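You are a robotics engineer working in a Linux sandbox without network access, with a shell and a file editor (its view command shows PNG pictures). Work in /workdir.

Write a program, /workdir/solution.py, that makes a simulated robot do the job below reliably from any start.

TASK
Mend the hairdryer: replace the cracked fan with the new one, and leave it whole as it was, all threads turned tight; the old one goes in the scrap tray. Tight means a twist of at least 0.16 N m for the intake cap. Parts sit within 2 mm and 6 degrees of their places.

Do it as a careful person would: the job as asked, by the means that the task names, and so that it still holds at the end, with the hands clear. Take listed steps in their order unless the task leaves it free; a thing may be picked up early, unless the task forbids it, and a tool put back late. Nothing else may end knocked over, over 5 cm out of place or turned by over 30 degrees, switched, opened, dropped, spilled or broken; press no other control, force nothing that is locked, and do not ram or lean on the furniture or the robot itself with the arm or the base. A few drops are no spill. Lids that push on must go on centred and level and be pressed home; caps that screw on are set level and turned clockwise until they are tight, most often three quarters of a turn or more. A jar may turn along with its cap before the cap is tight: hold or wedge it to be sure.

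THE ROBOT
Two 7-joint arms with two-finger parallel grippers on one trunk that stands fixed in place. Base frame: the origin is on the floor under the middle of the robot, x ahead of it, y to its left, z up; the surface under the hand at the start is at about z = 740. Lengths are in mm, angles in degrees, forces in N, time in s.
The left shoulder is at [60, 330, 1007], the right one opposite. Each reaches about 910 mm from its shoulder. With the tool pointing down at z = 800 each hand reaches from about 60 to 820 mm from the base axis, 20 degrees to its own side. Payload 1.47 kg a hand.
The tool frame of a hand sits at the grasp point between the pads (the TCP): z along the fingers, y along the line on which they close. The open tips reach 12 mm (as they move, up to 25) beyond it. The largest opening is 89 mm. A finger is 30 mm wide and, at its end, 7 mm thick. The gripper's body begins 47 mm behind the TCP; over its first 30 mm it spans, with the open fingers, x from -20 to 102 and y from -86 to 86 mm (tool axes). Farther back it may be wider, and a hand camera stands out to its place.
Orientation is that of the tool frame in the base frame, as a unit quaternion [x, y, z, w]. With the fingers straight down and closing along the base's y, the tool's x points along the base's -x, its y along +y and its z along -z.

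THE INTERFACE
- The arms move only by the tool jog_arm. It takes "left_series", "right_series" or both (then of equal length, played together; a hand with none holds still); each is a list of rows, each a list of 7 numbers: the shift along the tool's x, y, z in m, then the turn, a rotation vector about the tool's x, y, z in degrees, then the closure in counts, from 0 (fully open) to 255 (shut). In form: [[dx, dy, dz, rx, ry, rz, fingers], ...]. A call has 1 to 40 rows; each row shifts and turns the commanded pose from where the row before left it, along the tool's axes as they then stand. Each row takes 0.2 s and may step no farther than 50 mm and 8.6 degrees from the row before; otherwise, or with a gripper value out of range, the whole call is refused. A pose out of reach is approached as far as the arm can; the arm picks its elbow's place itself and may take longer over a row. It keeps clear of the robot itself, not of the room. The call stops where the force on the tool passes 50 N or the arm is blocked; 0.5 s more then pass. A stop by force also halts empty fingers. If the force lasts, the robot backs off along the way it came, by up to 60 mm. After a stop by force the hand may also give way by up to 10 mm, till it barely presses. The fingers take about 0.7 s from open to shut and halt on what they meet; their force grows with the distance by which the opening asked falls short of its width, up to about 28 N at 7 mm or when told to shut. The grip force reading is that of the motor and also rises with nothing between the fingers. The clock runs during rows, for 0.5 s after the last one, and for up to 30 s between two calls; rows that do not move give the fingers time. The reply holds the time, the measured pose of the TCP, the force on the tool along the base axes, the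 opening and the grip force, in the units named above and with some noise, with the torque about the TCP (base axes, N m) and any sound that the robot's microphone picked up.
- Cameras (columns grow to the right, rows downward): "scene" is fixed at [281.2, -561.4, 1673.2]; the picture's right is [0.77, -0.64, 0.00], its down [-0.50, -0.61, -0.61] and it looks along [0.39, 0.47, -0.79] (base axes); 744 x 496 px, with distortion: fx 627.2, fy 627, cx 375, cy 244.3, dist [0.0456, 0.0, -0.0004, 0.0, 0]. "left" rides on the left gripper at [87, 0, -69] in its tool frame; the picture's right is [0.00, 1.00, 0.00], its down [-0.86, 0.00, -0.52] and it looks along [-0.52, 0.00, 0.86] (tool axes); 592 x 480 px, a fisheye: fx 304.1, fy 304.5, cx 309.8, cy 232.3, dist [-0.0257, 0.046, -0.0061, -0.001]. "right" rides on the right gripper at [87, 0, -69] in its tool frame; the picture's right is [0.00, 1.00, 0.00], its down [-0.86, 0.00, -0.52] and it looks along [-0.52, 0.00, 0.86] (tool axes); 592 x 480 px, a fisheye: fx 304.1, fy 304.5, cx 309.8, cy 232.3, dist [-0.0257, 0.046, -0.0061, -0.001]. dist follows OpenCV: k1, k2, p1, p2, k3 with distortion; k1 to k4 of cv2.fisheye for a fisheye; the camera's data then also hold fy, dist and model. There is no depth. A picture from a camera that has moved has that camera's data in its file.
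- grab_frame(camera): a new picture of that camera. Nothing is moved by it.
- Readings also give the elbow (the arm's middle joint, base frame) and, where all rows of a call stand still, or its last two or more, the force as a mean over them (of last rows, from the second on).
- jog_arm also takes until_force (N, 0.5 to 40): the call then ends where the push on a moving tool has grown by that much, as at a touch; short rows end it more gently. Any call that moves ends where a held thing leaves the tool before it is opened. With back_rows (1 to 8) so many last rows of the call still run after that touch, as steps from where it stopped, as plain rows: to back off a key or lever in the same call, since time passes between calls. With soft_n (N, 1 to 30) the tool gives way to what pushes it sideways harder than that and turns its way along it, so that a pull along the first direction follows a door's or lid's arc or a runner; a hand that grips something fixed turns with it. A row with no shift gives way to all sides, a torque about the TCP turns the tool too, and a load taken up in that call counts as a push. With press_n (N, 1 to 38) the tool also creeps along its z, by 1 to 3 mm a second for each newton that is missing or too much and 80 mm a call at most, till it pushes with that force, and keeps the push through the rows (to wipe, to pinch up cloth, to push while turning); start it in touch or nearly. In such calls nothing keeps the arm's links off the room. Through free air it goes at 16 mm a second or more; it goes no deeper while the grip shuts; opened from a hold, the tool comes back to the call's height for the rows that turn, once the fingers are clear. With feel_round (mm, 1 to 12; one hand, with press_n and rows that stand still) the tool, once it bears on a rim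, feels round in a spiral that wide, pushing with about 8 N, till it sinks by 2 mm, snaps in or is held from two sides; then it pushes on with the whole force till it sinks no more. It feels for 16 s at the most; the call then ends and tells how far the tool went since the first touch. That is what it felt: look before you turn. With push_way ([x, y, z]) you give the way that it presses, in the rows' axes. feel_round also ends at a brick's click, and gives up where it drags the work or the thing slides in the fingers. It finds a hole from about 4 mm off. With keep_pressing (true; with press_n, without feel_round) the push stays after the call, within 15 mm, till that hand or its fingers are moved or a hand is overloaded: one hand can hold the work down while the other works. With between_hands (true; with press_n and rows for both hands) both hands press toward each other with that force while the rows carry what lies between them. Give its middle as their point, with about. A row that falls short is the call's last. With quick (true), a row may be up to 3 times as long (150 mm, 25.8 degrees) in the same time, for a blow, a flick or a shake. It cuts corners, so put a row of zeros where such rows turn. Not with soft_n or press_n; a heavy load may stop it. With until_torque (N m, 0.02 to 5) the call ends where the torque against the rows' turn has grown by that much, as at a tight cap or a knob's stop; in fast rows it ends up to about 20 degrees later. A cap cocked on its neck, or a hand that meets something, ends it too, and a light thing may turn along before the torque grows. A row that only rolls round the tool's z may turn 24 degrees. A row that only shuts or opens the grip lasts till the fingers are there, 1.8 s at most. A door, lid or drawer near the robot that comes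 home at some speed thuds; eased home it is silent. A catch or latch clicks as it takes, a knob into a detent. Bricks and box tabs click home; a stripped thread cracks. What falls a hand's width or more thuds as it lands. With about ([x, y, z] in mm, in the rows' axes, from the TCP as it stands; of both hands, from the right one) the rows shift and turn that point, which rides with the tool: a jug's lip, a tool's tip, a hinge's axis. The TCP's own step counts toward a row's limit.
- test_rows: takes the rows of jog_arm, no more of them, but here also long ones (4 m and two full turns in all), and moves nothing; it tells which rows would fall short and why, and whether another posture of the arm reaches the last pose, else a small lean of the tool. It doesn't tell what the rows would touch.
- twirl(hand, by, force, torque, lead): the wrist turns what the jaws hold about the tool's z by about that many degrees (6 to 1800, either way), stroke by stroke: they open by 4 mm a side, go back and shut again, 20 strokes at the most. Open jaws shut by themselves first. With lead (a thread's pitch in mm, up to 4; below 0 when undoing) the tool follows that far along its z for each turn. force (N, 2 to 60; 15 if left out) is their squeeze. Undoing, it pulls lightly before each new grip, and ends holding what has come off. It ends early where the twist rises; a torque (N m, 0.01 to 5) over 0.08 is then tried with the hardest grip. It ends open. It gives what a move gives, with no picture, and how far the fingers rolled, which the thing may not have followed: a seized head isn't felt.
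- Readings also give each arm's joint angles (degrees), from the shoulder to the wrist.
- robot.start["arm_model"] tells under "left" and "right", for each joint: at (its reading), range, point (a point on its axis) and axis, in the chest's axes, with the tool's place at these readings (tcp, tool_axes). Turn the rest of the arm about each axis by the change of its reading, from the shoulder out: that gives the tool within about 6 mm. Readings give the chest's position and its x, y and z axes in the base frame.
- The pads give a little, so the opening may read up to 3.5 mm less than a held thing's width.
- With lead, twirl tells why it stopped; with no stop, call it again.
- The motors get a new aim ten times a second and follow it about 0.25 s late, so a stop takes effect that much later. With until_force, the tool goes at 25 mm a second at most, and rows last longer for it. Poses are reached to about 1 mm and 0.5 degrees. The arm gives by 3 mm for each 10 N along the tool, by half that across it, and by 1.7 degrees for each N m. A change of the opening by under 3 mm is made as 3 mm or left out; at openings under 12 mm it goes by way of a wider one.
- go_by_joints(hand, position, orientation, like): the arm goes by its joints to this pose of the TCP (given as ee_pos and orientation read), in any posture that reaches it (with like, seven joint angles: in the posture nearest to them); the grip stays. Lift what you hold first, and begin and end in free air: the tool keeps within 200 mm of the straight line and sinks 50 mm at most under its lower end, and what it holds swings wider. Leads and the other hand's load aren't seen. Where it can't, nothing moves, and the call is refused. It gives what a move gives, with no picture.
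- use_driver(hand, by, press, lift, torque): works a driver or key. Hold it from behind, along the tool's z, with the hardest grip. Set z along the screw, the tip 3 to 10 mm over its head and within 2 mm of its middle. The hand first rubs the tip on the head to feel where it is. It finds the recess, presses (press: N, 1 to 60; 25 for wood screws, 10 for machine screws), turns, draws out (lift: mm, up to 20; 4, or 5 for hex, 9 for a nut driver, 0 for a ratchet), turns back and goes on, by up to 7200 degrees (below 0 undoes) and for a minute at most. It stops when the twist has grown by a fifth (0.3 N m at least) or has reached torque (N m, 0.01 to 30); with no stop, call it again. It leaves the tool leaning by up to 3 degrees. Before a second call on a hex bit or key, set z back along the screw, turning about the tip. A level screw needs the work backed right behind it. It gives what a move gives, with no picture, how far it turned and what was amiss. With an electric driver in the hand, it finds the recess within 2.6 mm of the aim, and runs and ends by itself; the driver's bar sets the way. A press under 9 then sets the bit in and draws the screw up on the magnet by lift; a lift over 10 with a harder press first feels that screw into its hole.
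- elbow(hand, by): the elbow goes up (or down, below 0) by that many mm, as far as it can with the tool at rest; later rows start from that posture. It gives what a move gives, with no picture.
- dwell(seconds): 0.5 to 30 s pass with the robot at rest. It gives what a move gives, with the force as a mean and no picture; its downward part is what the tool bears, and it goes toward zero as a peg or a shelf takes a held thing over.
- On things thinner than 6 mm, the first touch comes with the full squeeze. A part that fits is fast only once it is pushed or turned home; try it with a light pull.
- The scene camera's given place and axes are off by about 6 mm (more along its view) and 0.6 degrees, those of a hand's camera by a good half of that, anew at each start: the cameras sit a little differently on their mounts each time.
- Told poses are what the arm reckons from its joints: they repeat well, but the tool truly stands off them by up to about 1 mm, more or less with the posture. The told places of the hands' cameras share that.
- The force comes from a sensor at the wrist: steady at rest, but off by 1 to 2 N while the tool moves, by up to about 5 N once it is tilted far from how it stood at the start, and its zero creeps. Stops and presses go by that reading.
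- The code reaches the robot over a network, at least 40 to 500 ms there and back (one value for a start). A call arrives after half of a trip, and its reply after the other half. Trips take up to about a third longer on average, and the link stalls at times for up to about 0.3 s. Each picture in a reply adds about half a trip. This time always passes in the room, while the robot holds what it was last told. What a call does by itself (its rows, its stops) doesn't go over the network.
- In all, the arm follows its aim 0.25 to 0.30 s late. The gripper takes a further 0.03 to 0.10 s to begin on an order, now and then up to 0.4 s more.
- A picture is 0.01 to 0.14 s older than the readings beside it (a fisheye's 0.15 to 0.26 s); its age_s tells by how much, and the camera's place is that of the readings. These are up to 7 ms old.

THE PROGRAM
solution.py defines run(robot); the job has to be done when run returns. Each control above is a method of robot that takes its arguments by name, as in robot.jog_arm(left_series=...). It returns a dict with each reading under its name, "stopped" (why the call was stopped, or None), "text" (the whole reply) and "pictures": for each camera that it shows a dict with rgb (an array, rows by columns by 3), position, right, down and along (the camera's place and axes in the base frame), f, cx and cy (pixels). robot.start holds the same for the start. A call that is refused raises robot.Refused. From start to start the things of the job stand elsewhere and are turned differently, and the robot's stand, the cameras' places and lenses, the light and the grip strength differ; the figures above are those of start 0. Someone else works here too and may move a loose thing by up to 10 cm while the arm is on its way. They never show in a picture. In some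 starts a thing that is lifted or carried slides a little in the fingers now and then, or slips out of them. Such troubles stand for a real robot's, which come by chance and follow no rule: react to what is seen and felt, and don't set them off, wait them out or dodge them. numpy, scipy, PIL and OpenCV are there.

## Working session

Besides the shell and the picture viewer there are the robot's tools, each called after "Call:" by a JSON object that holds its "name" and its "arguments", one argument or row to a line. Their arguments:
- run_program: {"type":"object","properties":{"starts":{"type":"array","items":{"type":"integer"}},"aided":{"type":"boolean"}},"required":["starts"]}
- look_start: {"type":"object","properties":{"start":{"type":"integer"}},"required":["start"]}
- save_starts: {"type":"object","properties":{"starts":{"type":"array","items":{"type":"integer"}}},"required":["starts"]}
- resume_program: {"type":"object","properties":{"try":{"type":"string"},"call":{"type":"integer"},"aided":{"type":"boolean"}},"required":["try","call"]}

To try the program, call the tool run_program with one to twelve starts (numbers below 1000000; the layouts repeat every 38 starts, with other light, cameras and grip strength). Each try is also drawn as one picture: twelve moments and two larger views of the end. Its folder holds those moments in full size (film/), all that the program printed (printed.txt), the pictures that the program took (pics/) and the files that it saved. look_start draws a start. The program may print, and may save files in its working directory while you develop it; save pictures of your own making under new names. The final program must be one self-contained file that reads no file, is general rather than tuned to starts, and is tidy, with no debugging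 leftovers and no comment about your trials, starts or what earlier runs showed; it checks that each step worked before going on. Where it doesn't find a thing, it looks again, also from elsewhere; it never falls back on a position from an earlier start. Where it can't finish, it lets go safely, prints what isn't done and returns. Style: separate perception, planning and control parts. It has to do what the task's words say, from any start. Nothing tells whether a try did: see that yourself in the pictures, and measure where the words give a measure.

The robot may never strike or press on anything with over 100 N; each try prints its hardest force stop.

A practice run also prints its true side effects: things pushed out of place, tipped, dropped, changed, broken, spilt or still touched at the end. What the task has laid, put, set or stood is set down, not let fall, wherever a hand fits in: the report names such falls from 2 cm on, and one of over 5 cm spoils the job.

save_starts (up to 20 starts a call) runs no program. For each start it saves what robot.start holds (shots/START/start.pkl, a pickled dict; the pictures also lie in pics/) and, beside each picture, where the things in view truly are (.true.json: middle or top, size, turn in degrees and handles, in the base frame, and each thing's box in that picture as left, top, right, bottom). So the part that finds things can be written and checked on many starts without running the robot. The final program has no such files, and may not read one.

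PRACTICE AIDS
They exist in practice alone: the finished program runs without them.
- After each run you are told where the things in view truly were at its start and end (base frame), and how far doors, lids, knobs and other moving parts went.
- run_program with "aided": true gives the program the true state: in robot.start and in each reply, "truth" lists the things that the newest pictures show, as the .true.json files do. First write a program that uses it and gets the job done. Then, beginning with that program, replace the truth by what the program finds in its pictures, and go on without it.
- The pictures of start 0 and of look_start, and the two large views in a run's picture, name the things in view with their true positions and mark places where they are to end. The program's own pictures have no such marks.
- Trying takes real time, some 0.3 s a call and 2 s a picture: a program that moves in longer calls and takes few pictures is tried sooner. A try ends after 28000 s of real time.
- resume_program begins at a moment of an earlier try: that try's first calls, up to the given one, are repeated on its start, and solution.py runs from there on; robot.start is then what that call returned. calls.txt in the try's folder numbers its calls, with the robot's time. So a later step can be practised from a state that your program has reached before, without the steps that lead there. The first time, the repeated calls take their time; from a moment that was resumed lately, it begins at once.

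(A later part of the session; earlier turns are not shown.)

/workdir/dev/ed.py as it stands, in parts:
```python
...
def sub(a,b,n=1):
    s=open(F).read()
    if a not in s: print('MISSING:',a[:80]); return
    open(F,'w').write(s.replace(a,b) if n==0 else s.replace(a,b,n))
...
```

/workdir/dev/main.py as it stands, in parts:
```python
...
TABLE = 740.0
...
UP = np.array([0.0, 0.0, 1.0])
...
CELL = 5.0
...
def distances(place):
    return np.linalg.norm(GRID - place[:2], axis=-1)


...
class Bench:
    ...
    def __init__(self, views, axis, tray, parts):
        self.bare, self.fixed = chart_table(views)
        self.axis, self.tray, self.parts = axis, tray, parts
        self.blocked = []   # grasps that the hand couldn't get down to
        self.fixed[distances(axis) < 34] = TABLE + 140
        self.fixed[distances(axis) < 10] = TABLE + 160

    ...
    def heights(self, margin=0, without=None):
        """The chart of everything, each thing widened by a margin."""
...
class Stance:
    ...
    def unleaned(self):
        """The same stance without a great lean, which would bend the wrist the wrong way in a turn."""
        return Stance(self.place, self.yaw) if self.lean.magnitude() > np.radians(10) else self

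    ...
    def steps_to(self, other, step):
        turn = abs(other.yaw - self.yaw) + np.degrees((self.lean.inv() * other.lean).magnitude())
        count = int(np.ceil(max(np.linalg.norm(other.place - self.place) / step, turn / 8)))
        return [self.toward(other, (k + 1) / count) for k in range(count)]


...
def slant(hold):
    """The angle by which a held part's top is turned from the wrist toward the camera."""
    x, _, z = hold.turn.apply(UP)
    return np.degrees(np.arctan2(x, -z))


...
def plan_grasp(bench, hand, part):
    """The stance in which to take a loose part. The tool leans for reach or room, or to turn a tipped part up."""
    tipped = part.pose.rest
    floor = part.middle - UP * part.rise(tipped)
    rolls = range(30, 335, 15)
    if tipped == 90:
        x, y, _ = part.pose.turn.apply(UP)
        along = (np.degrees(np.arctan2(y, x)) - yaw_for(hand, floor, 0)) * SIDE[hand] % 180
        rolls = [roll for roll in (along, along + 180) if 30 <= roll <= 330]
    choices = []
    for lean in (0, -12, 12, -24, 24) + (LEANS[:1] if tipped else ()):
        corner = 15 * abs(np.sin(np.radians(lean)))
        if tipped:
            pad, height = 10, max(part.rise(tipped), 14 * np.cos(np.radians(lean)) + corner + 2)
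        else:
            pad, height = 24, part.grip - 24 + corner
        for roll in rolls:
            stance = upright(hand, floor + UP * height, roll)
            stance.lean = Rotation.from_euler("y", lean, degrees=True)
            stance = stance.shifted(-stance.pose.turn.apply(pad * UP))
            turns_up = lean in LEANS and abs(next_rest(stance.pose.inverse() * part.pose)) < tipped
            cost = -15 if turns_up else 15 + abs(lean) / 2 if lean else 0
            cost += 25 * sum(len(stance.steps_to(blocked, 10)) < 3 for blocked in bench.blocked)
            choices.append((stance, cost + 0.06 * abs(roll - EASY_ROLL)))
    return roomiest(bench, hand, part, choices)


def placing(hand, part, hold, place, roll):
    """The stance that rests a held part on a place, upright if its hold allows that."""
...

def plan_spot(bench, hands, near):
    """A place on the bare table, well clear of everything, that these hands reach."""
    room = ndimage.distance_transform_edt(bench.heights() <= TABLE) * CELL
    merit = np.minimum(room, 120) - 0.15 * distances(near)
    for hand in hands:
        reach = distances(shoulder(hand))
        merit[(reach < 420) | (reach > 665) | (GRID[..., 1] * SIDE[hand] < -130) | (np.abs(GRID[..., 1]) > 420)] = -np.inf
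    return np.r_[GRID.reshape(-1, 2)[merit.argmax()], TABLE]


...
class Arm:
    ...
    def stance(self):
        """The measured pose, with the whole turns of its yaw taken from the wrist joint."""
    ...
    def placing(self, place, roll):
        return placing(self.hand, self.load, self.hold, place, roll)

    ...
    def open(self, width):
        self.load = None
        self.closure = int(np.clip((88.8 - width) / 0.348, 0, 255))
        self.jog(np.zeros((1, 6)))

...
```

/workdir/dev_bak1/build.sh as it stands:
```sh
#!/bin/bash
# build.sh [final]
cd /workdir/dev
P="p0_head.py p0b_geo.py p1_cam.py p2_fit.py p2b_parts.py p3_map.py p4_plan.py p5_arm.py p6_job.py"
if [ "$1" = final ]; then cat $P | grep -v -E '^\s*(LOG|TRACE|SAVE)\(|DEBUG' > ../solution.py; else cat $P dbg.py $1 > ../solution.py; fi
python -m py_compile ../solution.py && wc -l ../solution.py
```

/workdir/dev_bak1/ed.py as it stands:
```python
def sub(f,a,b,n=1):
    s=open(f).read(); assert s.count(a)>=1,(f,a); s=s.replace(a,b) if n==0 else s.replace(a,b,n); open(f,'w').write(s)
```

```bash
cd /workdir/dev && sed -n 800,1250p main.py
```

```text
            self.aim = self.stance()

    def sweep(self, way):
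        """A long move, in stretches, with the elbow kept up."""
        for first in range(0, len(way), 9):
            self.tuck_elbow()
            self.move(*way[first:first + 9])

    def look(self):
        picture = self.robot.grab_frame(camera=self.hand)["pictures"][self.hand]
        SAVE(self, picture)
        return View(picture, self.pose, self.reading("opening"), self.mount)


# ---------------------------------------------------------------------------
# Control: the job
# ---------------------------------------------------------------------------

class Repair:
    def __init__(self, robot):
        self.robot = robot
        self.arms = {hand: Arm(robot, hand) for hand in SIDE}
        self.cap = Part("intake cap", CAP, "dark", 55, TABLE + 125, TABLE + 190)
        self.guard = Part("fan guard", GUARD, "blue", 26, TABLE + 134, TABLE + 161)
        self.old_fan = Part("cracked fan", FAN, "dark", 26, TABLE + 139, TABLE + 159)
        self.new_fan = Part("new fan", FAN, "orange", 26, TABLE + 139, TABLE + 159)
        self.bench = None
        self.fitter = None   # the hand that works at the dryer
        self.busy = None     # the arm that is away from its rest

    def steps(self):
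        return [("find the dryer, the tray and the new fan", self.survey),
                ("unscrew the intake cap", lambda: self.transfer(self.cap, [self.fitter], self.park)),
                ("lift off the guard with its filters", lambda: self.transfer(self.guard, [self.fitter], self.park)),
                ("put the cracked fan in the scrap tray", self.scrap_old_fan),
                ("fit the new fan", lambda: self.transfer(self.new_fan, [self.fitter], self.refit)),
                ("refit the guard with its filters", lambda: self.transfer(self.guard, [self.fitter], self.refit)),
                ("screw the intake cap on tight", lambda: self.transfer(self.cap, [self.fitter], self.refit))]

    # Getting about

    def use(self, hand):
        """Bring a hand into play, after the other has gone to its rest."""
        if self.busy and self.busy.hand != hand:
            self.travel(self.busy, lookouts(self.busy.hand)[0])
        self.busy = self.arms[hand]
        return self.busy

    def travel(self, arm, goal):
        """Go to a stance over all that is in the way: high with an empty hand, low with a part."""
        points = hull(arm.reading("opening"))
        if arm.load:
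            rim = circle(arm.load.width / 2, 8)
            points = np.vstack([points, arm.hold.apply(rim), arm.hold.apply(rim + UP * arm.load.height)])
        lowest = TABLE if arm.load else max(TABLE + 130, min(arm.aim.place[2], TABLE + 220))
        if len(arm.aim.at_height(0).steps_to(goal.at_height(0), 8)) < 2:
            arm.move(goal)
        else:
            arm.sweep(plan_route(self.bench.heights(30), points, arm.aim, goal, lowest))

    # Looking

    def survey(self):
        """Overlook the table with both hands, calibrate their cameras and chart what is there."""
        for arm in self.arms.values():
            arm.sweep(arm.aim.steps_to(lookouts(arm.hand)[0], 30))
        views = []
        for shift in ((0, 0, 0), (-30, 30, 30)):
            for arm in self.arms.values():
                stances = [stance.shifted(shift) for stance in lookouts(arm.hand)]
                own = []
                for stance in stances:
                    arm.sweep(arm.aim.steps_to(stance, 30))
                    own.append(arm.look())
                arm.sweep(arm.aim.steps_to(stances[0], 30))
                mount = calibrate(own)
                if mount is not None:
                    arm.mount = mount
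                    views += own
            axis, tray = find_dryer(views, self.cap), find_tray(views)
            if axis is not None and tray is not None and all(arm.mount is not None for arm in self.arms.values()):
                break
        else:
            raise Stuck("the dryer, the tray or the table's grain can't be made out")
        self.bench = Bench(views, axis, tray, [self.cap, self.guard, self.old_fan, self.new_fan])
        self.fitter = min(SIDE, key=lambda hand: np.linalg.norm(axis - shoulder(hand)[:2]) - 8 * SIDE[hand])
        for part in (self.cap, self.guard, self.old_fan):
            part.pose = Pose(np.r_[axis, part.seat])
        found = best(match for view in views for match in self.bench.search(view, self.new_fan))
        self.new_fan.pose = found or self.hunt(self.new_fan)
        self.new_fan.pose.place[2] = TABLE
        self.bench.erase(self.new_fan)

    def hunt(self, part):
        """Look for a part from where the hand is, then from all lookouts of both hands."""
        first = self.busy.hand if self.busy else self.fitter
        vantages = [(first, self.arms[first].aim)]
        vantages += [(hand, stance) for hand in sorted(SIDE, key=lambda hand: hand != first) for stance in lookouts(hand)[::-1]]
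        for hand, stance in vantages:
            arm = self.use(hand)
            self.travel(arm, stance)
            view = arm.look()
            pose = best(self.bench.search(view, part)) or self.seen_on_dryer(view, part)
            if pose:
                return pose
        raise Stuck(f"the {part.name} is nowhere to be seen")

    def seen_on_dryer(self, view, part):
        """The pose of a part that sits on the dryer, home or not; None if it isn't there."""
        guesses = [Pose(np.r_[self.bench.axis, z]) for z in np.arange(part.seat, part.entry + 5, 10)]
        return best(recognise(view, part, guess, [0.7, 0.7, 4, 2, 2]) for guess in guesses)

    def take_bearings(self, arm, view, part):
        """Refine the camera's height and the dryer's axis on a part that is still in its seat; returns its pose."""
        pose = locate(view, part, Pose(np.r_[self.bench.axis, part.seat]), 4)[0]
        if pose:
            seen = fit(view, part.shape, pose, [1, 1, 1.5, 0, 0])[0]
            arm.mount[:3] += 0.5 * np.clip(part.seat - seen.place[2], -3, 3) * UP @ view.told_axes
            LOG("bearings", part.name, (seen.place - pose.place).round(1))
            view.set_mount(arm.mount)
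            pose = fit(view, part.shape, pose, [1, 1, 0, 0, 0])[0]
            self.bench.axis = pose.place[:2]
        return pose

    def check_hold(self, arm):
        """Measure how the held part lies in the fingers; returns the view."""
        view = arm.look()
        pose = recognise(view, arm.load, arm.pose * arm.hold, [2.5, 0.7, 4, 1, 3])[0] \
            or recognise(view, arm.load, arm.pose * arm.hold * Pose(-6 * UP), [5, 1, 5, 2, 8])[0]
        if not pose:
            raise Mishap(f"the {arm.load.name} doesn't show in the fingers")
        change = (arm.pose * arm.hold).inverse() * pose
        if change.tilt < 2 and abs(change.place[2]) < 2.2:
            # One view tells depth and tilt less well than the grasp did, so these are kept.
            pose = fit(view, arm.load.shape, arm.pose * arm.hold * Pose(change.place * [1, 1, 0]), [1, 0.5, 0, 0, 0])[0]
        arm.hold = arm.pose.inverse() * pose
        LOG("hold", arm.load.name, arm.hold.place.round(1), round(Pose(0, arm.hold.turn * DOWN).tilt, 1))
        return view

    # Taking parts

    def take(self, part, hands):
        """Take a part with one of these hands if that can be done, else with the other."""
        if self.bench.on_dryer(part):
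            above = np.r_[self.bench.axis, part.entry + part.grip + 30]
            hand = next((hand for hand in hands if reaches(hand, upright(hand, above))), self.fitter)
            self.take_off(self.use(hand), part)
        else:
            plans = {hand: plan_grasp(self.bench, hand, part) for hand in SIDE}
            hand = max(SIDE, key=lambda hand: plans[hand][1] + 14 * (hand in hands))
            if plans[hand][1] < -70:
                raise Mishap(f"neither hand can get at the {part.name}")
            LOG("grasp", part.name, hand, part.pose.place.round(1), "yaw", round(plans[hand][0].yaw), "merit", round(plans[hand][1], 1))
            self.pick_up(self.use(hand), part, plans[hand][0])

    def grip(self, arm, part):
        arm.shut()
        if abs(arm.reading("opening") - part.width) > 5:
            raise Mishap(f"the fingers didn't close on the {part.name}")
        self.note_hold(arm, part)

    def note_hold(self, arm, part):
        """Enter a part as held: the fingers have centred it between them."""
        turn = DOWN * Rotation.from_euler("y", -slant(arm.aim.pose.inverse() * part.pose), degrees=True)
        middle = Pose(arm.pose.inverse().apply(part.middle) * [1, 0, 1], turn)
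        arm.load, arm.hold = part, middle * Pose(-UP * part.height / 2)
        part.pose, part.handled = None, True

    def pick_up(self, arm, part, grasp):
        """Come down on a loose part in stages, making sure at each that it is still there."""
        arm.open(part.width + 27)
        over = part.top - grasp.place[2] + 24
        self.travel(arm, grasp.shifted(UP * (over + 50)))
        for lift in (over + 7, 0, None):
            before, view = part.middle, arm.look()
            part.pose = locate(view, part, part.pose, 4)[0] or recognise(view, part, part.pose, [4, 4, 2, 5, 5])[0]
            if not part.pose or np.linalg.norm(part.middle - before) > (15 if lift else 5):
                raise Mishap(f"the {part.name} has moved")
            grasp = grasp.shifted(part.middle - before)
            if lift:
                arm.move(grasp.shifted(UP * lift), step=15)
            elif lift == 0 and arm.feel(grasp, 6) and arm.pose.place[2] > grasp.place[2] + 5:
                self.bench.blocked.append(grasp)
                raise Mishap(f"the fingers met something beside the {part.name}")
        self.grip(arm, part)
        arm.move(arm.aim.shifted(UP * 30), step=10)
        self.check_hold(arm)

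    def take_off(self, arm, part):
        """Draw a part straight up off the dryer; the cap is unscrewed first."""
        arm.open(part.width + 27)
        self.travel(arm, upright(arm.hand, np.r_[self.bench.axis, part.pose.place[2] + part.height + 50]))
        view = arm.look()
        if part.handled:
            part.pose = self.seen_on_dryer(view, part)
        else:
            part.pose = self.take_bearings(arm, view, part)
        if not part.pose:
            raise Mishap(f"the {part.name} doesn't show on the dryer")
        grasp = upright(arm.hand, np.r_[self.bench.axis, part.pose.place[2] + part.grip])
        arm.move(grasp.shifted(UP * (part.height - part.grip + 30)), step=15)
        if arm.feel(grasp, 6) and arm.pose.place[2] > grasp.place[2] + 4:
            raise Mishap(f"the fingers met something beside the {part.name}")
        self.grip(arm, part)
        if part is self.cap:
            self.unscrew(arm)
        if arm.feel(arm.aim.at_height(part.entry + part.grip + 14), 15):
            arm.open(part.width + 27)
            raise Mishap(f"the {part.name} is caught")
        self.check_hold(arm)

    def unscrew(self, arm):
        arm.load = None
        if not any("come off" in arm.twirl(by=-900, lead=-3) for _ in range(3)):
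            raise Mishap("the cap didn't come off its thread")
        self.cap.pose = Pose(arm.pose.place - UP * self.cap.grip)
        self.note_hold(arm, self.cap)

    # Putting parts

    def set_down(self, arm, place, roll):
        """Rest the held part on a floor, by touch, and let go."""
        part, goal = arm.load, arm.placing(place, roll)
        arm.move(goal.at_height(max(goal.place[2] + 25, arm.aim.place[2] - 30)), step=15)
        if not arm.feel(goal.shifted(-10 * UP), 3):
            raise Mishap(f"the {part.name} met no floor")
        LOG("set down", part.name, (arm.pose * arm.hold).place.round(1), (arm.pose * arm.hold).rest)
        if arm.pose.place[2] > goal.place[2] + 18:
            self.bench.fixed[distances(place) < part.width] = TABLE + 40
            raise Mishap(f"something is in the way under the {part.name}")
        arm.open(part.width + 22)
        part.pose = goal.pose * arm.hold
        arm.move(arm.aim.at_height(part.top + 65), step=15)
        part.pose = locate(arm.look(), part, part.pose, 3)[0]
        if not part.pose:
            raise Mishap(f"the {part.name} doesn't show where it was put")

    def stand_aside(self, arm, hands, near):
        spot = plan_spot(self.bench, hands, near)
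        roll = plan_roll(self.bench, arm.hand, arm.load, arm.hold, spot)
        self.travel(arm, arm.placing(spot + UP * 30, roll))
        with suppress(Mishap):
            self.check_hold(arm)
        self.set_down(arm, spot, roll)

    def park(self, arm):
        self.stand_aside(arm, [arm.hand], self.bench.axis + [-80, 170 * SIDE[arm.hand]])

    def scrap_old_fan(self):
        hands = [hand for hand in SIDE if reaches(hand, upright(hand, np.r_[self.bench.tray, TABLE + 120]))]
        if not hands:
            raise Stuck("the scrap tray is out of reach")
        self.transfer(self.old_fan, hands, self.scrap)

    def scrap(self, arm):
        """Set the held part down in the tray, once the tray is seen to be under it."""
        for _ in range(3):
            spot = self.bench.floor(self.bench.tray)
            roll = plan_roll(self.bench, arm.hand, arm.load, arm.hold, spot)
            self.travel(arm, arm.placing(spot + UP * 55, roll))
            tray = find_tray([self.check_hold(arm)])
            if tray is None:
                arm.move(arm.aim.shifted(UP * 130))
                tray = find_tray([arm.look()])
            if tray is None:
                raise Stuck("the scrap tray is nowhere to be seen")
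            self.bench.tray = tray
            if np.linalg.norm(tray - spot[:2]) < 20 and arm.aim.place[2] < TABLE + 150:
                return self.set_down(arm, spot, roll)
        raise Mishap("the scrap tray doesn't stay in place")

    def refit(self, arm):
        """Lower the held part into its place on the dryer, and check that it sits there."""
        part = arm.load
        stance = lambda z: arm.placing(np.r_[self.bench.axis, z], EASY_ROLL)
        self.travel(arm, stance(part.entry + (28 if part is self.new_fan else 16)))
        view = self.check_hold(arm)
        if part is self.new_fan:
            motor, match = fit(view, MOTOR, Pose(np.r_[self.bench.axis, part.seat - 0.5]), [1.5, 1.5, 0, 0, 0])
            LOG("motor", motor.place.round(1), self.bench.axis.round(1), round(match, 2))
            if match > 0.2:
                self.bench.axis = motor.place[:2]
        arm.move(stance(part.entry + 5), step=8)
        self.check_hold(arm)
        arm.move(stance(part.entry + 3))
        rest, play = (part.seat + 6, 9) if part is self.cap else (part.seat, 2.5)
        proud = lambda: (arm.pose * arm.hold).place[2] - rest
        arm.feel(stance(rest - 10), 4)
        LOG("touch", part.name, round(proud(), 1))
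        for search in ({}, {"feel_round": 4}, {"feel_round": 5}):
            if proud() > play:
                arm.press(**search)
                LOG("pressed", part.name, round(proud(), 1))
        if proud() > play:
            self.check_hold(arm)
        if proud() > play:
            raise Mishap(f"the {part.name} stopped {proud():.0f} mm short of its place")
        part.pose = Pose(np.r_[self.bench.axis, rest])
        if part is self.cap:
            self.screw_on(arm)
        arm.open(part.width + 27)
        arm.move(arm.aim.at_height(part.seat + part.height + 45), step=15)
        arm.move(upright(arm.hand, arm.aim.place))
        pose = recognise(arm.look(), part, Pose(np.r_[self.bench.axis, part.seat]), [1.5, 1.5, 3, 2, 2])[0]
        LOG("seated", part.name, pose and ((pose.place - np.r_[self.bench.axis, part.seat]).round(1), round(pose.tilt, 1)))
        if not pose or not -2.5 < pose.place[2] - part.seat < 3 or pose.tilt > 5:
            raise Mishap(f"the {part.name} doesn't sit home")
        part.pose = Pose(np.r_[self.bench.axis, part.seat])

    def screw_on(self, arm):
        """Run the cap down its thread, then turn it slowly till the wrist reads the twist wanted."""
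        arm.load = None
        for _ in range(3):
            arm.twirl(by=900, lead=3, torque=0.25)
            arm.open(self.cap.width + 27)
            arm.move(upright(arm.hand, np.r_[self.bench.axis, self.cap.seat + self.cap.grip], 90))
            arm.shut()
            if arm.tighten(1.4 * TIGHT) >= TIGHT:
                return
        raise Mishap("the cap doesn't get tight")

    # Seeing a step through

    def transfer(self, part, hands, deliver):
        """Take a part and deliver it with one of these hands.

        It is put down and taken anew after a mishap, or if it is in the wrong hand or lies askew in the right one.
        """
        for _ in range(12):
            try:
                if self.busy and self.busy.load:
                    self.stand_aside(self.busy, {self.busy.hand, hands[0]}, self.busy.pose.place)
                part.pose = part.pose or self.hunt(part)
                if deliver == self.scrap and self.bench.in_tray(part.middle):
                    return
                self.take(part, hands)
                arm = self.busy
                if arm.hand in hands and (deliver != self.refit or abs(slant(arm.hold)) < 8):
                    return deliver(arm)
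            except Mishap as mishap:
                print(f"Trying again: {mishap}.")
                self.draw_back(part)
        raise Stuck(f"the {part.name} couldn't be handled")

    def draw_back(self, part):
        """After a mishap: rise clear and let things come to rest. A part that isn't held counts as lost."""
        arm = self.busy
        with suppress(Mishap):
            if not arm.load:
                arm.open(part.width + 27)
            near_dryer = np.linalg.norm(arm.aim.place[:2] - self.bench.axis) < 40
            height = part.entry + part.grip + 25 if near_dryer else TABLE + (110 if arm.load else 200)
            arm.move(arm.aim.at_height(max(height, arm.aim.place[2])), step=15)
            arm.call(self.robot.dwell, seconds=1.5)
        part.pose = None

    def withdraw(self):
        """Stand anything still held on the table, and take the hands away."""
        arm = self.busy
        if arm and arm.load:
            with suppress(Mishap):
                self.park(arm)
        if arm:
            with suppress(Mishap):
                self.travel(arm, lookouts(arm.hand)[0])


def run(robot):
    repair = Repair(robot)
    steps = repair.steps()
    try:
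        while steps:
            steps[0][1]()
            LOG("DONE", steps[0][0])
            steps.pop(0)
        print("The new fan is in, the cap is tight and the cracked fan is in the scrap tray.")
    except (Stuck, Mishap) as trouble:
        print(f"Stopped: {trouble}. Not done: {'; '.join(name for name, _ in steps)}.")
    repair.withdraw()
```

```bash
cd /workdir/dev && cat build.sh; echo ------; cat dbg.py; echo ------; cat inj.py; echo -----; cat ed.py; echo ----; cat rep.py; echo ----; cat ev.sh; ls; ls ../runs | tail -20
```

```text
#!/bin/bash
# build.sh [final | extra.py]
cd /workdir/dev
if [ "$1" = final ]; then grep -v -E '^\s*(LOG|TRACE|SAVE)\(|DEBUG' main.py > ../solution.py; else cat main.py dbg.py $1 > ../solution.py; fi
python -m py_compile ../solution.py && wc -l ../solution.py
------

import pickle as _pk
_LOG = open('log.txt', 'w'); _N = [0, 0.0]
def LOG(*a): print('%6.1f' % _N[1], *a, file=_LOG); _LOG.flush()
def TRACE(arm, control, arguments):
    r = arm.reply; _N[1] = r['t']
    name = 'jog' if any('series' in k for k in arguments) else 'other'
    if r['stopped'] or 'lead' in arguments or 'press_n' in arguments or 'until_torque' in arguments or r.get('heard'):
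        LOG('   ', arm.hand[0], name, {k: v for k, v in arguments.items() if 'series' not in k and k != 'hand'}, arm.pose.place, 'o', arm.reading('opening'), 'F', arm.reading('wrist_force'), 'Mz', arm.reading('moment')[2], str(r['stopped']).replace('the force on the tool changed by as much as was asked', 'touch').split('; the comm')[0][:110], r.get('heard', ''))
def SAVE(arm, picture):
    _N[0] += 1; LOG('    pic', _N[0], arm.hand[0], arm.pose.place.round())
    _pk.dump(dict(pic=picture, hand=arm.hand, p=arm.pose.place, q=arm.reading('orientation'), opening=arm.reading('opening'), mount=arm.mount, tag='', name=arm.load and arm.load.name), open('v%03d.pkl' % _N[0], 'wb'))
_print = print
def print(*a, **k):
    _print(*a, **k)
    if 'file' not in k: LOG('PRINT', *a)
------

# practice only: let the load go at a random moment of a carry, to exercise the recovery
import random as _rn, inspect as _ins
_jog = Arm.jog; _R = [None]; _CNT = {}; _PEND = [None]
PROB, MAXN, ONLY, TIP = 0.9, 1, ("intake cap",), 1
def _jog2(self, rows, **options):
    if _R[0] is None: _R[0] = _rn.Random(int(abs(self.robot.start['pictures']['left']['cx'] * 1000) + self.robot.start['left_ee_pos'][0] * 10))
    fr = [f.function for f in _ins.stack(0)]
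    if self.load and 'sweep' in fr and len(rows) > 5 and (not ONLY or self.load.name in ONLY):
        key = (self.load.name, 'refit' in fr)
        if _CNT.get(key, 0) < MAXN and _R[0].random() < PROB:
            k = _R[0].randrange(3, len(rows) - 1)
            p = self.pose
            for r in rows[:k]: p = p * Pose(np.array(r[:3]) * 1000, Rotation.from_rotvec(r[3:6], degrees=True))
            if np.linalg.norm(p.place[:2] - _JOB[0].bench.axis) > 75:
                _CNT[key] = _CNT.get(key, 0) + 1
                wide = int((88.8 - self.load.width - 14) / 0.348)
                full = [[*map(float, r), 255 if i < k - 1 else wide] for i, r in enumerate(rows[:k + 1])] + [[0, 0, 0, 0, 0, 0, wide]] * 4 + [[0, 0, 0, 0, 0, 0, 255]] * 5
                if TIP:
                    a = _R[0].uniform(0, 6.28); w = _R[0].uniform(3, 8)
                    turn = [w * np.cos(a), w * np.sin(a), 0]
                    full = [[*map(float, r), 255] for r in rows[:k]] + [[0, 0, 0, *turn, 255]] * 3 + [[0, 0, 0, 0, 0, 0, wide]] * 4 + [[0, 0, 0, *[-t for t in turn], 255]] * 3 + [[0, 0, 0, 0, 0, 0, 255]] * 3
                name = self.load.name; _PEND[0] = name
                LOG('INJECT', name, p.place.round())
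                try:
                    return self.call(self.robot.jog_arm, **{f"{self.hand}_series": full})
                finally:
                    self.aim = self.stance()
    return _jog(self, rows, **options)
Arm.jog = _jog2
_JOB = [None]; _init = Repair.__init__
def _init2(self, robot): _JOB[0] = self; _init(self, robot)
Repair.__init__ = _init2
def _look(self):
    r = self.robot.grab_frame(camera=self.hand); picture = r["pictures"][self.hand]
    SAVE(self, picture)
    _pk.dump(r.get('truth'), open('t%03d.pkl' % _N[0], 'wb'))
    if _PEND[0] and r.get('truth'):
        T = [t for t in r['truth'] if t['name'] == _PEND[0] or (_PEND[0] == 'fan guard' and t['name'] in ('lint screen', 'air filter'))]
        if T: LOG('LANDED', *[(t['name'], t['centre'], t['tilt']) for t in T]); _PEND[0] = None
    return View(picture, self.pose, self.reading("opening"), self.mount)
Arm.look = _look
-----
F='/workdir/dev/main.py'
def sub(a,b,n=1):
    s=open(F).read()
    if a not in s: print('MISSING:',a[:80]); return
    open(F,'w').write(s.replace(a,b) if n==0 else s.replace(a,b,n))
def span(a,b,new):
    s=open(F).read()
    if a not in s or b not in s[s.index(a):]: print('MISSING:',a[:60],b[:60]); return
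    i=s.index(a); j=s.index(b,i); open(F,'w').write(s[:i]+new+s[j:])
----
import sys,glob,re
import numpy as np
for d in sorted(glob.glob(f'/workdir/runs/{sys.argv[1]}_start*'),key=lambda d:int(d.split('start')[1])):
    T=open(d+'/log.txt').read(); L=T.splitlines(); out=[]
    tw=[l.split()[-1] for l in L if ' twist ' in l and 'rose' not in l]
    for l in L:
        w=l.split()
        if w[1] in('touch','pressed') and (abs(float(w[-1]))>1 or w[1]=='pressed'): out.append(f'{w[1][0]}{w[-2][0]}{float(w[-1]):.0f}')
        if w[1]=='grasp' and float(w[-1])<10: out.append('['+w[3][:3]+' m'+w[-1]+']')
    S=[s.split(',')[2].strip() for s in re.findall(r'seated .*?array\(\[(.*?)\]',T)]
    print(d.split('_')[-1][5:],' '.join(out),'S',*S,'tw',len(tw),*tw[-1:])
----
cd /workdir/runs; for d in $1_*; do echo "== $d"; grep -E "LANDED|grasp|set down|PRINT Try|DONE" $d/log.txt | grep -E "$2" | sed -E -e 's/\.[0-9]+//g' -e "s/[][(),']//g" -e 's/^ *[0-9]+ //' -e 's/intake cap|PRINT Trying again: the|merit//g' -e 's/ +/ /g' | tr '\n' '|' | cut -c1-${3:-600}; echo; done
build.sh
data.py
dbg.py
ed.py
ev.sh
inj.py
lib.py
main.py
mont.py
mounts.pkl
old
pm.py
probe.py
rep.py
t20.py
t21.py
vm.py
xlib.py
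025_start2
025_start3
025_start6
025_start7
026_start3
027_start6
028_start11
028_start2
028_start3
028_start6
028_start8
028_start9
029_start12
029_start13
029_start14
029_start15
029_start16
029_start21
029_start26
029_start8
```

```bash
cd /workdir/runs && grep -vE "pic |twist" 029_start16/log.txt | cut -c1-200 | sed -n 1,90p
```

```text
  50.4 DONE find the dryer, the tray and the new fan
  63.9 bearings intake cap [-1.2 -0.7  2.4]
 123.9     l other {'force': 30, 'by': -900, 'lead': -3} [654.6  49.6 932.5] o 56.7 F [0.0, -0.2, -0.3] Mz 0.0 it has come off its thread and is still held 
 130.3 hold intake cap [-2.   0.6 55. ] 0.5
 136.9 INJECT intake cap [593. 172. 903.]
 142.3     l jog {} [592.9 172.2 902.6] o 0.0 F [-0.1, -0.2, -0.1] Mz -0.01 None thud
 142.3 PRINT Trying again: the intake cap slipped out of the fingers.
 148.4 LANDED ('intake cap', [572.0, 154.0, 776.0], 0)
 148.4 grasp intake cap left [572.6 153.1 740. ] yaw 71 merit 27.3
 166.8 hold intake cap [-0.6  0.4 55.3] 0.0
 169.9 hold intake cap [-0.9  0.3 55.3] 0.0
 174.7     l jog {'until_force': 3} [565.2 229.  795.6] o 56.7 F [0.1, 0.1, 0.0] Mz 0.01 stopped in row 12 (left hand): touch 
 174.7 set down intake cap [565.8 229.7 740.3] 0
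 177.9 DONE unscrew the intake cap
 183.9 bearings fan guard [-0.3 -0.1  0.6]
 198.0 hold fan guard [-0.7  0.5 26.1] 0.0
 204.4 hold fan guard [-0.5  0.7 26.1] 0.0
 209.1     l jog {'until_force': 3} [700.4 294.  766.2] o 46.8 F [-0.4, -0.1, 0.2] Mz 0.01 stopped in row 13 (left hand): touch 
 209.1 set down fan guard [700.3 294.9 740.1] 0
 212.7 DONE lift off the guard with its filters
 219.2 bearings cracked fan [ 0.7  0.2 -1.1]
 229.3 hold cracked fan [-0.1  0.6 26.6] 0.0
 235.4 hold cracked fan [-0.4  0.5 26.6] 0.0
 240.3     l jog {'until_force': 3} [489.8 -66.1 766.4] o 37.2 F [-0.4, 0.0, -0.2] Mz 0.01 stopped in row 14 (left hand): touch 
 240.3 set down cracked fan [490.2 -65.6 739.8] 0
 243.3 grasp cracked fan right [489.5 -65.9 740. ] yaw -13 merit 30.0
 269.5 hold cracked fan [ 0.1  0.7 26.5] 0.1
 275.0 hold cracked fan [ 0.2  0.7 26.5] 0.1
 279.8     r jog {'until_force': 3} [ 680.5 -260.5  770.2] o 38.0 F [-0.2, 0.3, 0.2] Mz 0.0 stopped in row 12 (right hand): touch 
 279.8 set down cracked fan [ 680.8 -259.9  743.7] 0
 283.0 DONE put the cracked fan in the scrap tray
 283.0 grasp new fan left [515.   87.5 740. ] yaw 62 merit 27.3
 305.4 hold new fan [ 0.1  0.4 25.9] 0.0
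 309.6 hold new fan [-0.1  0.6 25.9] 0.0
 309.6 motor [656.5  49.8 878.5] [656.1  49.5] 0.47
 311.7 hold new fan [ 0.1  0.5 25.9] 0.0
 314.5     l jog {'until_force': 4} [656.3  48.9 924.5] o 37.6 F [-0.9, -0.4, 0.3] Mz 0.0 stopped in row 3 (left hand): touch 
 314.5 touch new fan 19.6
 315.9     l jog {'press_n': 6} [656.4  49.1 915.5] o 37.6 F [-1.9, -1.0, 0.2] Mz 0.01 None 
 315.9 pressed new fan 10.6
 322.5     l jog {'press_n': 6, 'feel_round': 4} [655.1  49.5 905.1] o 37.2 F [-0.2, -1.2, 0.3] Mz 0.0 stopped in row 4 (left hand): it sank and bears again, or is held from two sides 
 322.5 pressed new fan 0.2
 326.3 seated new fan (array([-1.8, -0.5,  1.4]), np.float64(0.5))
 326.3 DONE fit the new fan
 326.3 grasp fan guard left [700.6 294.6 740. ] yaw 42 merit 30.0
 344.6 hold fan guard [-0.1  0.4 26.5] 0.0
 350.6 hold fan guard [-0.3  0.3 26.5] 0.0
 352.4 hold fan guard [-0.3  0.2 26.5] 0.0
 357.6     l jog {'until_force': 4} [656.9  49.3 900.8] o 46.8 F [-0.3, 0.0, 0.4] Mz -0.01 stopped in row 15 (left hand): touch 
 357.6 touch fan guard 0.3
 361.8 seated fan guard (array([ 0. , -0.1,  0.6]), np.float64(0.1))
 361.8 DONE refit the guard with its filters
 361.8 grasp intake cap left [565.1 229.4 740. ] yaw 34 merit 30.0
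 379.1 hold intake cap [-0.3  0.4 55.4] 0.0
 379.1 INJECT intake cap [591. 177. 886.]
 383.9 PRINT Trying again: the intake cap slipped out of the fingers.
 390.1 LANDED ('intake cap', [462.0, 198.0, 776.0], 180)
 390.1 grasp intake cap left [462.8 198.9 812. ] yaw 27 merit 45.0
 411.8 hold intake cap [-16.9   0.7 -21.2] 149.9
 420.2 hold intake cap [-16.8   0.2 -21.2] 149.9
 424.9     l jog {'until_force': 3} [462.9 203.5 772.1] o 56.1 F [-0.6, -0.6, 0.9] Mz 0.02 stopped in row 13 (left hand): touch 
 424.9 set down intake cap [471.3 228.9 768.1] 90
 428.4 grasp intake cap left [473.4 228.4 768.6] yaw 72 merit 27.3
 445.6 hold intake cap [-35.    0.4  10.4] 90.1
 448.0 hold intake cap [-35.    0.4  10.4] 90.1
 452.6     l jog {'until_force': 3} [461.4 195.2 778.6] o 56.5 F [-0.4, 0.0, 0.9] Mz 0.01 stopped in row 12 (left hand): touch 
 452.6 set down intake cap [480.6 224.4 768.1] 90
 455.9 grasp intake cap left [464.5 235.6 768.6] yaw 56 merit 28.3
 469.6 hold intake cap [-35.5   0.6  11.1] 89.8
 472.1 hold intake cap [-35.5   0.7  11.2] 89.8
 476.7     l jog {'until_force': 3} [461.1 200.  778.6] o 56.7 F [-0.3, -0.5, 0.3] Mz -0.01 stopped in row 13 (left hand): touch 
 476.7 set down intake cap [471.4 234.  767.5] 90
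 479.9 grasp intake cap left [474.9 231.9 768.6] yaw 72 merit 27.3
 493.3 hold intake cap [-35.1   0.3  10.5] 90.0
 495.0 hold intake cap [-35.1   0.2  10.3] 90.0
 499.5     l jog {'until_force': 3} [465.2 200.9 778.8] o 56.5 F [-0.1, -0.1, 0.9] Mz -0.01 stopped in row 12 (left hand): touch 
 499.5 set down intake cap [476.  234.3 768.5] 90
 502.7 grasp intake cap left [483.  232.3 768.6] yaw 72 merit 27.3
 516.1 hold intake cap [-35.7   0.5  10.3] 90.0
 517.9 hold intake cap [-35.7   0.5  10. ] 90.0
 522.8     l jog {'until_force': 3} [470.7 199.7 778.5] o 56.7 F [0.0, 0.1, 0.3] Mz 0.0 stopped in row 13 (left hand): touch 
 522.8 set down intake cap [481.1 233.8 768.4] 90
 526.1 grasp intake cap left [478.8 234.6 768.6] yaw 72 merit 27.3
 539.8 hold intake cap [-35.6   0.4  10.1] 90.0
 541.5 hold intake cap [-35.6   0.4  10.1] 90.0
 546.2     l jog {'until_force': 3} [470.8 200.1 777.9] o 56.1 F [0.1, 0.0, 0.5] Mz 0.02 stopped in row 12 (left hand): touch 
 546.2 set down intake cap [481.  234.2 767.9] 90
 549.4 grasp intake cap left [480.2 235.1 768.6] yaw 73 merit 27.3
 562.8 hold intake cap [-36.2   0.3   9.8] 90.0
 564.7 hold intake cap [-36.2   0.3   9.8] 90.0
```

```bash
cd /workdir/runs && grep -vE "pic |twist" 029_start14/log.txt | cut -c1-330 | sed -n 1,60p
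```

```text
  53.8 DONE find the dryer, the tray and the new fan
  63.6 bearings intake cap [-0.7 -0.3  1.5]
 123.0     l other {'force': 30, 'by': -900, 'lead': -3} [605.1 149.4 931. ] o 56.7 F [-0.1, -0.2, -0.5] Mz 0.0 it has come off its thread and is still held 
 129.6 hold intake cap [-0.6  0.2 55. ] 0.2
 133.2 INJECT intake cap [ 635.  221. 1005.]
 138.1     l jog {} [ 634.8  220.9 1005.1] o 0.0 F [0.0, -0.2, -0.3] Mz 0.0 None thud
 138.1 PRINT Trying again: the intake cap slipped out of the fingers.
 143.8 LANDED ('intake cap', [825.0, 171.0, 769.0], 90)
 143.8 grasp intake cap left [864.4 168.  768.6] yaw 175 merit -15.5
 151.7 short [ 635.  221. 1005.] [824. 171. 960.] 175 [0. 0. 0.] [15.2, 61.2, -16.9, 25.1, 14.8, 94.5, 26.0] t: 151.7
left_ee_pos: [739.8, 192.7, 959.7]
left_orientation: [0.988, 0.155, 0.001, 0.0]
left_wrist_force: [-0.2, -0.2, 0.2]
left_moment: [0.03, -0.04, 0.0]
left_opening: 84.0
left_grasp_force: 0.1
left_joint angles: [15.2, 61.2, -16.9, 25.1, 14.8, 94.5, 26.0]
left_elbow: [335.0, 271.1, 1103.9]
left
 151.7 PRINT Trying again: the left hand fell 87 mm short.
 157.0 grasp intake cap left [861.3 167.7 768.6] yaw 176 merit -15.5
 165.5 short [740. 193. 959.] [821. 171. 871.] 176 [ 0. 24. -0.] [15.2, 61.2, -16.8, 25.1, 14.8, 94.6, 25.5] t: 165.5
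left_ee_pos: [739.5, 192.8, 959.4]
left_orientation: [0.989, 0.151, 0.0, 0.0]
left_wrist_force: [-0.3, -0.3, -0.2]
left_moment: [0.05, -0.05, 0.0]
left_opening: 84.0
left_grasp_force: 0.0
left_joint angles: [15.2, 61.2, -16.8, 25.1, 14.8, 94.6, 25.5]
left_elbow: [335.0, 271.1, 1103.9]
left 
 165.5 PRINT Trying again: the left hand fell 122 mm short.
 170.7 grasp intake cap left [861.1 167.6 768.6] yaw 175 merit -15.5
 178.5 short [740. 193. 959.] [821. 171. 871.] 175 [-0. 24. -0.] [15.0, 61.8, -16.6, 24.1, 14.7, 94.8, 25.1] t: 178.5
left_ee_pos: [740.7, 192.7, 958.5]
left_orientation: [0.989, 0.146, 0.001, 0.001]
left_wrist_force: [-0.3, -0.5, -0.4]
left_moment: [0.07, -0.04, 0.01]
left_opening: 84.0
left_grasp_force: 0.1
left_joint angles: [15.0, 61.8, -16.6, 24.1, 14.7, 94.8, 25.1]
left_elbow: [336.0, 271.0, 1100.9]

 178.5 PRINT Trying again: the left hand fell 121 mm short.
 183.6 grasp intake cap left [861.4 168.  768.6] yaw 175 merit -15.5
 190.5 short [741. 193. 958.] [821. 171. 871.] 175 [ 0. 24. -0.] [15.0, 61.8, -16.6, 24.1, 14.7, 94.8, 25.1] t: 190.5
left_ee_pos: [740.6, 192.7, 958.3]
left_orientation: [0.989, 0.146, 0.001, 0.001]
left_wrist_force: [-0.4, -0.4, -0.2]
left_moment: [0.06, -0.05, 0.01]
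left_opening: 84.0
left_grasp_force: 0.1
left_joint angles: [15.0, 61.8, -16.6, 24.1, 14.7, 94.8, 25.1]
left_elbow: [336.0, 271.0, 1100.9]

 190.5 PRINT Trying again: the left hand fell 121 mm short.
 195.6 grasp intake cap left [861.4 168.1 768.6] yaw 176 merit -15.5
 199.9 short [741. 193. 958.] [821. 171. 871.] 176 [ 0. 24. -0.] [15.0, 61.8, -16.6, 24.1, 14.7, 94.8, 25.1] t: 199.9
left_ee_pos: [740.6, 192.7, 958.3]
left_orientation: [0.989, 0.146, 0.001, 0.001]
```

```bash
cd /workdir/dev && cat > /tmp/e1.py <<'EOF'
import sys; sys.path.insert(0,'/workdir/dev')
from ed import *
sub("        self.blocked = []   # grasps that the hand couldn't get down to\n", "        self.tried = []   # grasps made or attempted; a new attempt prefers another\n")
sub("""            cost = -15 if turns_up else 15 + abs(lean) / 2 if lean else 0
            cost += 25 * sum(len(stance.steps_to(blocked, 10)) < 3 for blocked in bench.blocked)
""", """            cost = -22 if turns_up else 15 + abs(lean) / 2 if lean else 0
            cost += 20 * sum(len(stance.steps_to(tried, 10)) < 3 for tried in bench.tried)
""")
sub("                self.bench.blocked.append(grasp)\n", "")
sub("""        arm.open(part.width + 27)
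        over = part.top""", """        self.bench.tried.append(grasp)
        arm.open(part.width + 27)
        over = part.top""")
sub("if self.lean.magnitude() > np.radians(10) else self", "if self.lean.magnitude() > np.radians(26) else self")
sub('''def plan_spot(bench, hands, near):
    """A place on the bare table, well clear of everything, that these hands reach."""
    room = ndimage.distance_transform_edt(bench.heights() <= TABLE) * CELL
    merit = np.minimum(room, 120) - 0.15 * distances(near)
''', '''def plan_spot(bench, hands, near, wanted):
    """A place on the bare table that these hands reach, with the room wanted round it if there is as much."""
    room = ndimage.distance_transform_edt(bench.heights() <= TABLE) * CELL
    merit = np.minimum(room, wanted) - 0.15 * distances(near)
''')
sub("        spot = plan_spot(self.bench, hands, near)\n", "        spot = plan_spot(self.bench, hands, near, 120 if abs(slant(arm.hold)) < 26 else 180)\n")
sub("arm.placing(spot + UP * 55, roll)", "arm.placing(spot + UP * 45, roll)")
EOF
python /tmp/e1.py && grep -n "blocked" main.py; ./build.sh inj.py
```

```text
1236 ../solution.py
```

Call:
{"name": "run_program", "arguments": {
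  "starts": [16,14,13,15,21,26,8,5],
  "aided": true
}}

```text
start 16: the program ran to its end; ended at 193 s after 72 calls; force stops 0; side effects: none; picture: runs/030_start16/film.png
truly, at the start (base frame, mm): new fan middle [514.0, 86.0, 751.0], turned 173.0 degrees; intake cap middle [655.0, 50.0, 901.0], turned -90.0 degrees; scrap top [675.0, -260.0, 744.0], turned -90.0 degrees; sediment cartridge middle [405.0, 50.0, 782.0], turned -101.0 degrees
truly, at the end (base frame, mm): new fan middle [514.0, 86.0, 751.0], turned 173.0 degrees; fan guard middle [655.0, 50.0, 900.0], turned -90.0 degrees; lint screen middle [655.0, 50.0, 910.0], turned -90.0 degrees; air filter middle [655.0, 50.0, 922.0], turned -90.0 degrees; intake cap middle [245.0, 341.0, 768.0], turned -141.0 degrees; scrap top [675.0, -260.0, 744.0], turned -90.0 degrees; scrap tray middle [675.0, -260.0, 754.0], turned -90.0 degrees
Trying again: the intake cap slipped out of the fingers.
Stopped: the intake cap is nowhere to be seen. Not done: unscrew the intake cap; lift off the guard with its filters; put the cracked fan in the scrap tray; fit the new fan; refit the guard with its filters; screw the intake cap on tight.

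start 14: the program ran to its end; ended at 488 s after 205 calls; force stops 0; side effects: none; picture: runs/030_start14/film.png
truly, at the start (base frame, mm): new fan middle [552.0, 385.0, 751.0], turned -13.0 degrees; intake cap middle [605.0, 150.0, 901.0], turned -90.0 degrees; scrap top [625.0, -160.0, 744.0], turned -90.0 degrees; sediment cartridge middle [355.0, 150.0, 782.0], turned -101.0 degrees
truly, at the end (base frame, mm): new fan middle [552.0, 385.0, 751.0], turned -13.0 degrees; fan guard middle [610.0, 155.0, 907.0], turned -87.0 degrees; lint screen middle [612.0, 157.0, 916.0], turned -88.0 degrees; air filter middle [615.0, 160.0, 928.0], turned -88.0 degrees; intake cap middle [537.0, 814.0, 768.0], turned -63.0 degrees; cracked fan middle [605.0, 150.0, 890.0], turned -91.0 degrees; scrap top [625.0, -160.0, 744.0], turned -90.0 degrees; sediment cartridge middle [355.0, 150.0, 782.0], turned -101.0 degrees; scrap tray middle [625.0, -160.0, 754.0], turned -90.0 degrees
Trying again: the intake cap slipped out of the fingers.
Trying again: the intake cap has moved.
Trying again: the intake cap has moved.
Trying again: the intake cap has moved.
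Trying again: neither hand can get at the intake cap.
Trying again: neither hand can get at the intake cap.
Trying again: neither hand can get at the intake cap.
Trying again: neither hand can get at the intake cap.
Stopped: the intake cap is nowhere to be seen. Not done: unscrew the intake cap; lift off the guard with its filters; put the cracked fan in the scrap tray; fit the new fan; refit the guard with its filters; screw the intake cap on tight.

start 13: the program ran to its end; ended at 702 s after 291 calls; force stops 0; side effects: hd guard on the floor; picture: runs/030_start13/film.png
truly, at the start (base frame, mm): new fan middle [611.0, 256.0, 751.0], turned 7.0 degrees; intake cap middle [655.0, 100.0, 901.0], turned -90.0 degrees; scrap top [675.0, -210.0, 744.0], turned -90.0 degrees; sediment cartridge middle [405.0, 100.0, 782.0], turned -101.0 degrees
truly, at the end (base frame, mm): lint screen middle [648.0, -95.0, 745.0], turned 147.0 degrees; air filter middle [789.0, -92.0, 747.0], turned -165.0 degrees; intake cap middle [655.0, 100.0, 901.0], turned 172.0 degrees; cracked fan middle [679.0, -210.0, 755.0], turned -133.0 degrees; scrap top [675.0, -210.0, 744.0], turned -90.0 degrees; scrap tray middle [675.0, -210.0, 754.0], turned -90.0 degrees; sediment cartridge middle [405.0, 100.0, 782.0], turned -101.0 degrees
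Trying again: the intake cap slipped out of the fingers.
Trying again: the left hand fell 12 mm short.
Trying again: the left hand fell 244 mm short.
Trying again: the left hand fell 246 mm short.
Trying again: the left hand fell 248 mm short.
Trying again: the left hand fell 252 mm short.
Trying again: the intake cap slipped out of the fingers.
The new fan is in, the cap is tight and the cracked fan is in the scrap tray.

start 15: the program ran to its end; ended at 716 s after 263 calls; force stops 0; side effects: none; picture: runs/030_start15/film.png
truly, at the start (base frame, mm): new fan middle [584.0, 191.0, 751.0], turned -55.0 degrees; intake cap middle [655.0, 100.0, 901.0], turned -90.0 degrees; scrap top [675.0, -210.0, 744.0], turned -90.0 degrees; sediment cartridge middle [405.0, 100.0, 782.0], turned -101.0 degrees
truly, at the end (base frame, mm): intake cap middle [655.0, 100.0, 901.0], turned 72.0 degrees; cracked fan middle [680.0, -210.0, 755.0], turned 71.0 degrees; scrap top [676.0, -210.0, 744.0], turned -90.0 degrees; scrap tray middle [676.0, -210.0, 754.0], turned -90.0 degrees; sediment cartridge middle [405.0, 100.0, 782.0], turned -101.0 degrees
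Trying again: the intake cap slipped out of the fingers.
Trying again: the cracked fan has moved.
Trying again: the intake cap slipped out of the fingers.
The new fan is in, the cap is tight and the cracked fan is in the scrap tray.

start 21: the program ran to its end; ended at 579 s after 253 calls; force stops 0; side effects: none; picture: runs/030_start21/film.png
truly, at the start (base frame, mm): new fan middle [498.0, 76.0, 751.0], turned 73.0 degrees; intake cap middle [605.0, 100.0, 901.0], turned -90.0 degrees; scrap top [625.0, -210.0, 744.0], turned -90.0 degrees; sediment cartridge middle [355.0, 100.0, 782.0], turned -101.0 degrees
truly, at the end (base frame, mm): intake cap middle [605.0, 100.0, 901.0], turned 77.0 degrees; cracked fan middle [629.0, -210.0, 755.0], turned -132.0 degrees; scrap top [625.0, -210.0, 744.0], turned -90.0 degrees; scrap tray middle [625.0, -210.0, 754.0], turned -90.0 degrees; sediment cartridge middle [355.0, 100.0, 782.0], turned -101.0 degrees
Trying again: the intake cap slipped out of the fingers.
Trying again: the intake cap slipped out of the fingers.
Trying again: the intake cap doesn't show where it was put.
The new fan is in, the cap is tight and the cracked fan is in the scrap tray.

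start 26: the program ran to its end; ended at 277 s after 118 calls; force stops 0; side effects: hd lid on the floor; picture: runs/030_start26/film.png
truly, at the start (base frame, mm): new fan middle [680.0, 147.0, 751.0], turned -62.0 degrees; intake cap middle [605.0, 50.0, 901.0], turned -90.0 degrees; scrap top [625.0, -260.0, 744.0], turned -90.0 degrees; sediment cartridge middle [355.0, 50.0, 782.0], turned -101.0 degrees
truly, at the end (base frame, mm): new fan middle [680.0, 147.0, 751.0], turned -62.0 degrees; scrap top [625.0, -260.0, 744.0], turned -90.0 degrees; scrap tray middle [625.0, -260.0, 754.0], turned -90.0 degrees
Trying again: the intake cap slipped out of the fingers.
Trying again: neither hand can get at the intake cap.
Trying again: neither hand can get at the intake cap.
Trying again: neither hand can get at the intake cap.
Trying again: neither hand can get at the intake cap.
Trying again: neither hand can get at the intake cap.
Trying again: neither hand can get at the intake cap.
Trying again: neither hand can get at the intake cap.
Trying again: neither hand can get at the intake cap.
Trying again: neither hand can get at the intake cap.
Trying again: neither hand can get at the intake cap.
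Trying again: neither hand can get at the intake cap.
Stopped: the intake cap couldn't be handled. Not done: unscrew the intake cap; lift off the guard with its filters; put the cracked fan in the scrap tray; fit the new fan; refit the guard with its filters; screw the intake cap on tight.

start 8: the program ran to its end; ended at 278 s after 133 calls; force stops 0; side effects: none; picture: runs/030_start8/film.png
truly, at the start (base frame, mm): new fan middle [527.0, 229.0, 751.0], turned 138.0 degrees; intake cap middle [655.0, 100.0, 901.0], turned -90.0 degrees; scrap top [675.0, -210.0, 744.0], turned -90.0 degrees; sediment cartridge middle [405.0, 100.0, 782.0], turned -101.0 degrees
truly, at the end (base frame, mm): new fan middle [527.0, 229.0, 751.0], turned 138.0 degrees; fan guard middle [655.0, 100.0, 900.0], turned -90.0 degrees; lint screen middle [655.0, 100.0, 910.0], turned -90.0 degrees; air filter middle [655.0, 100.0, 922.0], turned -90.0 degrees; intake cap middle [817.0, 390.0, 769.0], turned -44.0 degrees; scrap top [675.0, -210.0, 744.0], turned -90.0 degrees; scrap tray middle [675.0, -210.0, 754.0], turned -90.0 degrees; sediment cartridge middle [405.0, 100.0, 782.0], turned -101.0 degrees
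Trying again: the intake cap slipped out of the fingers.
Trying again: the left hand fell 111 mm short.
Trying again: the left hand fell 112 mm short.
Trying again: the left hand fell 112 mm short.
Trying again: the left hand fell 21 mm short.
Trying again: the left hand fell 111 mm short.
Trying again: the left hand fell 21 mm short.
Trying again: the left hand fell 111 mm short.
Trying again: the left hand fell 22 mm short.
Trying again: the left hand fell 110 mm short.
Trying again: the left hand fell 23 mm short.
Trying again: the left hand fell 110 mm short.
Stopped: the intake cap couldn't be handled. Not done: unscrew the intake cap; lift off the guard with its filters; put the cracked fan in the scrap tray; fit the new fan; refit the guard with its filters; screw the intake cap on tight.

start 5: the program ran to its end; ended at 744 s after 274 calls; force stops 0; side effects: none; picture: runs/030_start5/film.png
truly, at the start (base frame, mm): new fan middle [595.0, 208.0, 751.0], turned -23.0 degrees; intake cap middle [605.0, 50.0, 901.0], turned -90.0 degrees; scrap top [625.0, -260.0, 744.0], turned -90.0 degrees; sediment cartridge middle [355.0, 50.0, 782.0], turned -101.0 degrees
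truly, at the end (base frame, mm): intake cap middle [605.0, 50.0, 901.0], turned 149.0 degrees; cracked fan middle [630.0, -260.0, 755.0], turned -118.0 degrees; scrap top [625.0, -260.0, 744.0], turned -90.0 degrees; scrap tray middle [625.0, -260.0, 754.0], turned -90.0 degrees
Trying again: the intake cap slipped out of the fingers.
Trying again: the new fan has moved.
Trying again: the intake cap slipped out of the fingers.
Trying again: the intake cap doesn't show where it was put.
The new fan is in, the cap is tight and the cracked fan is in the scrap tray.
```

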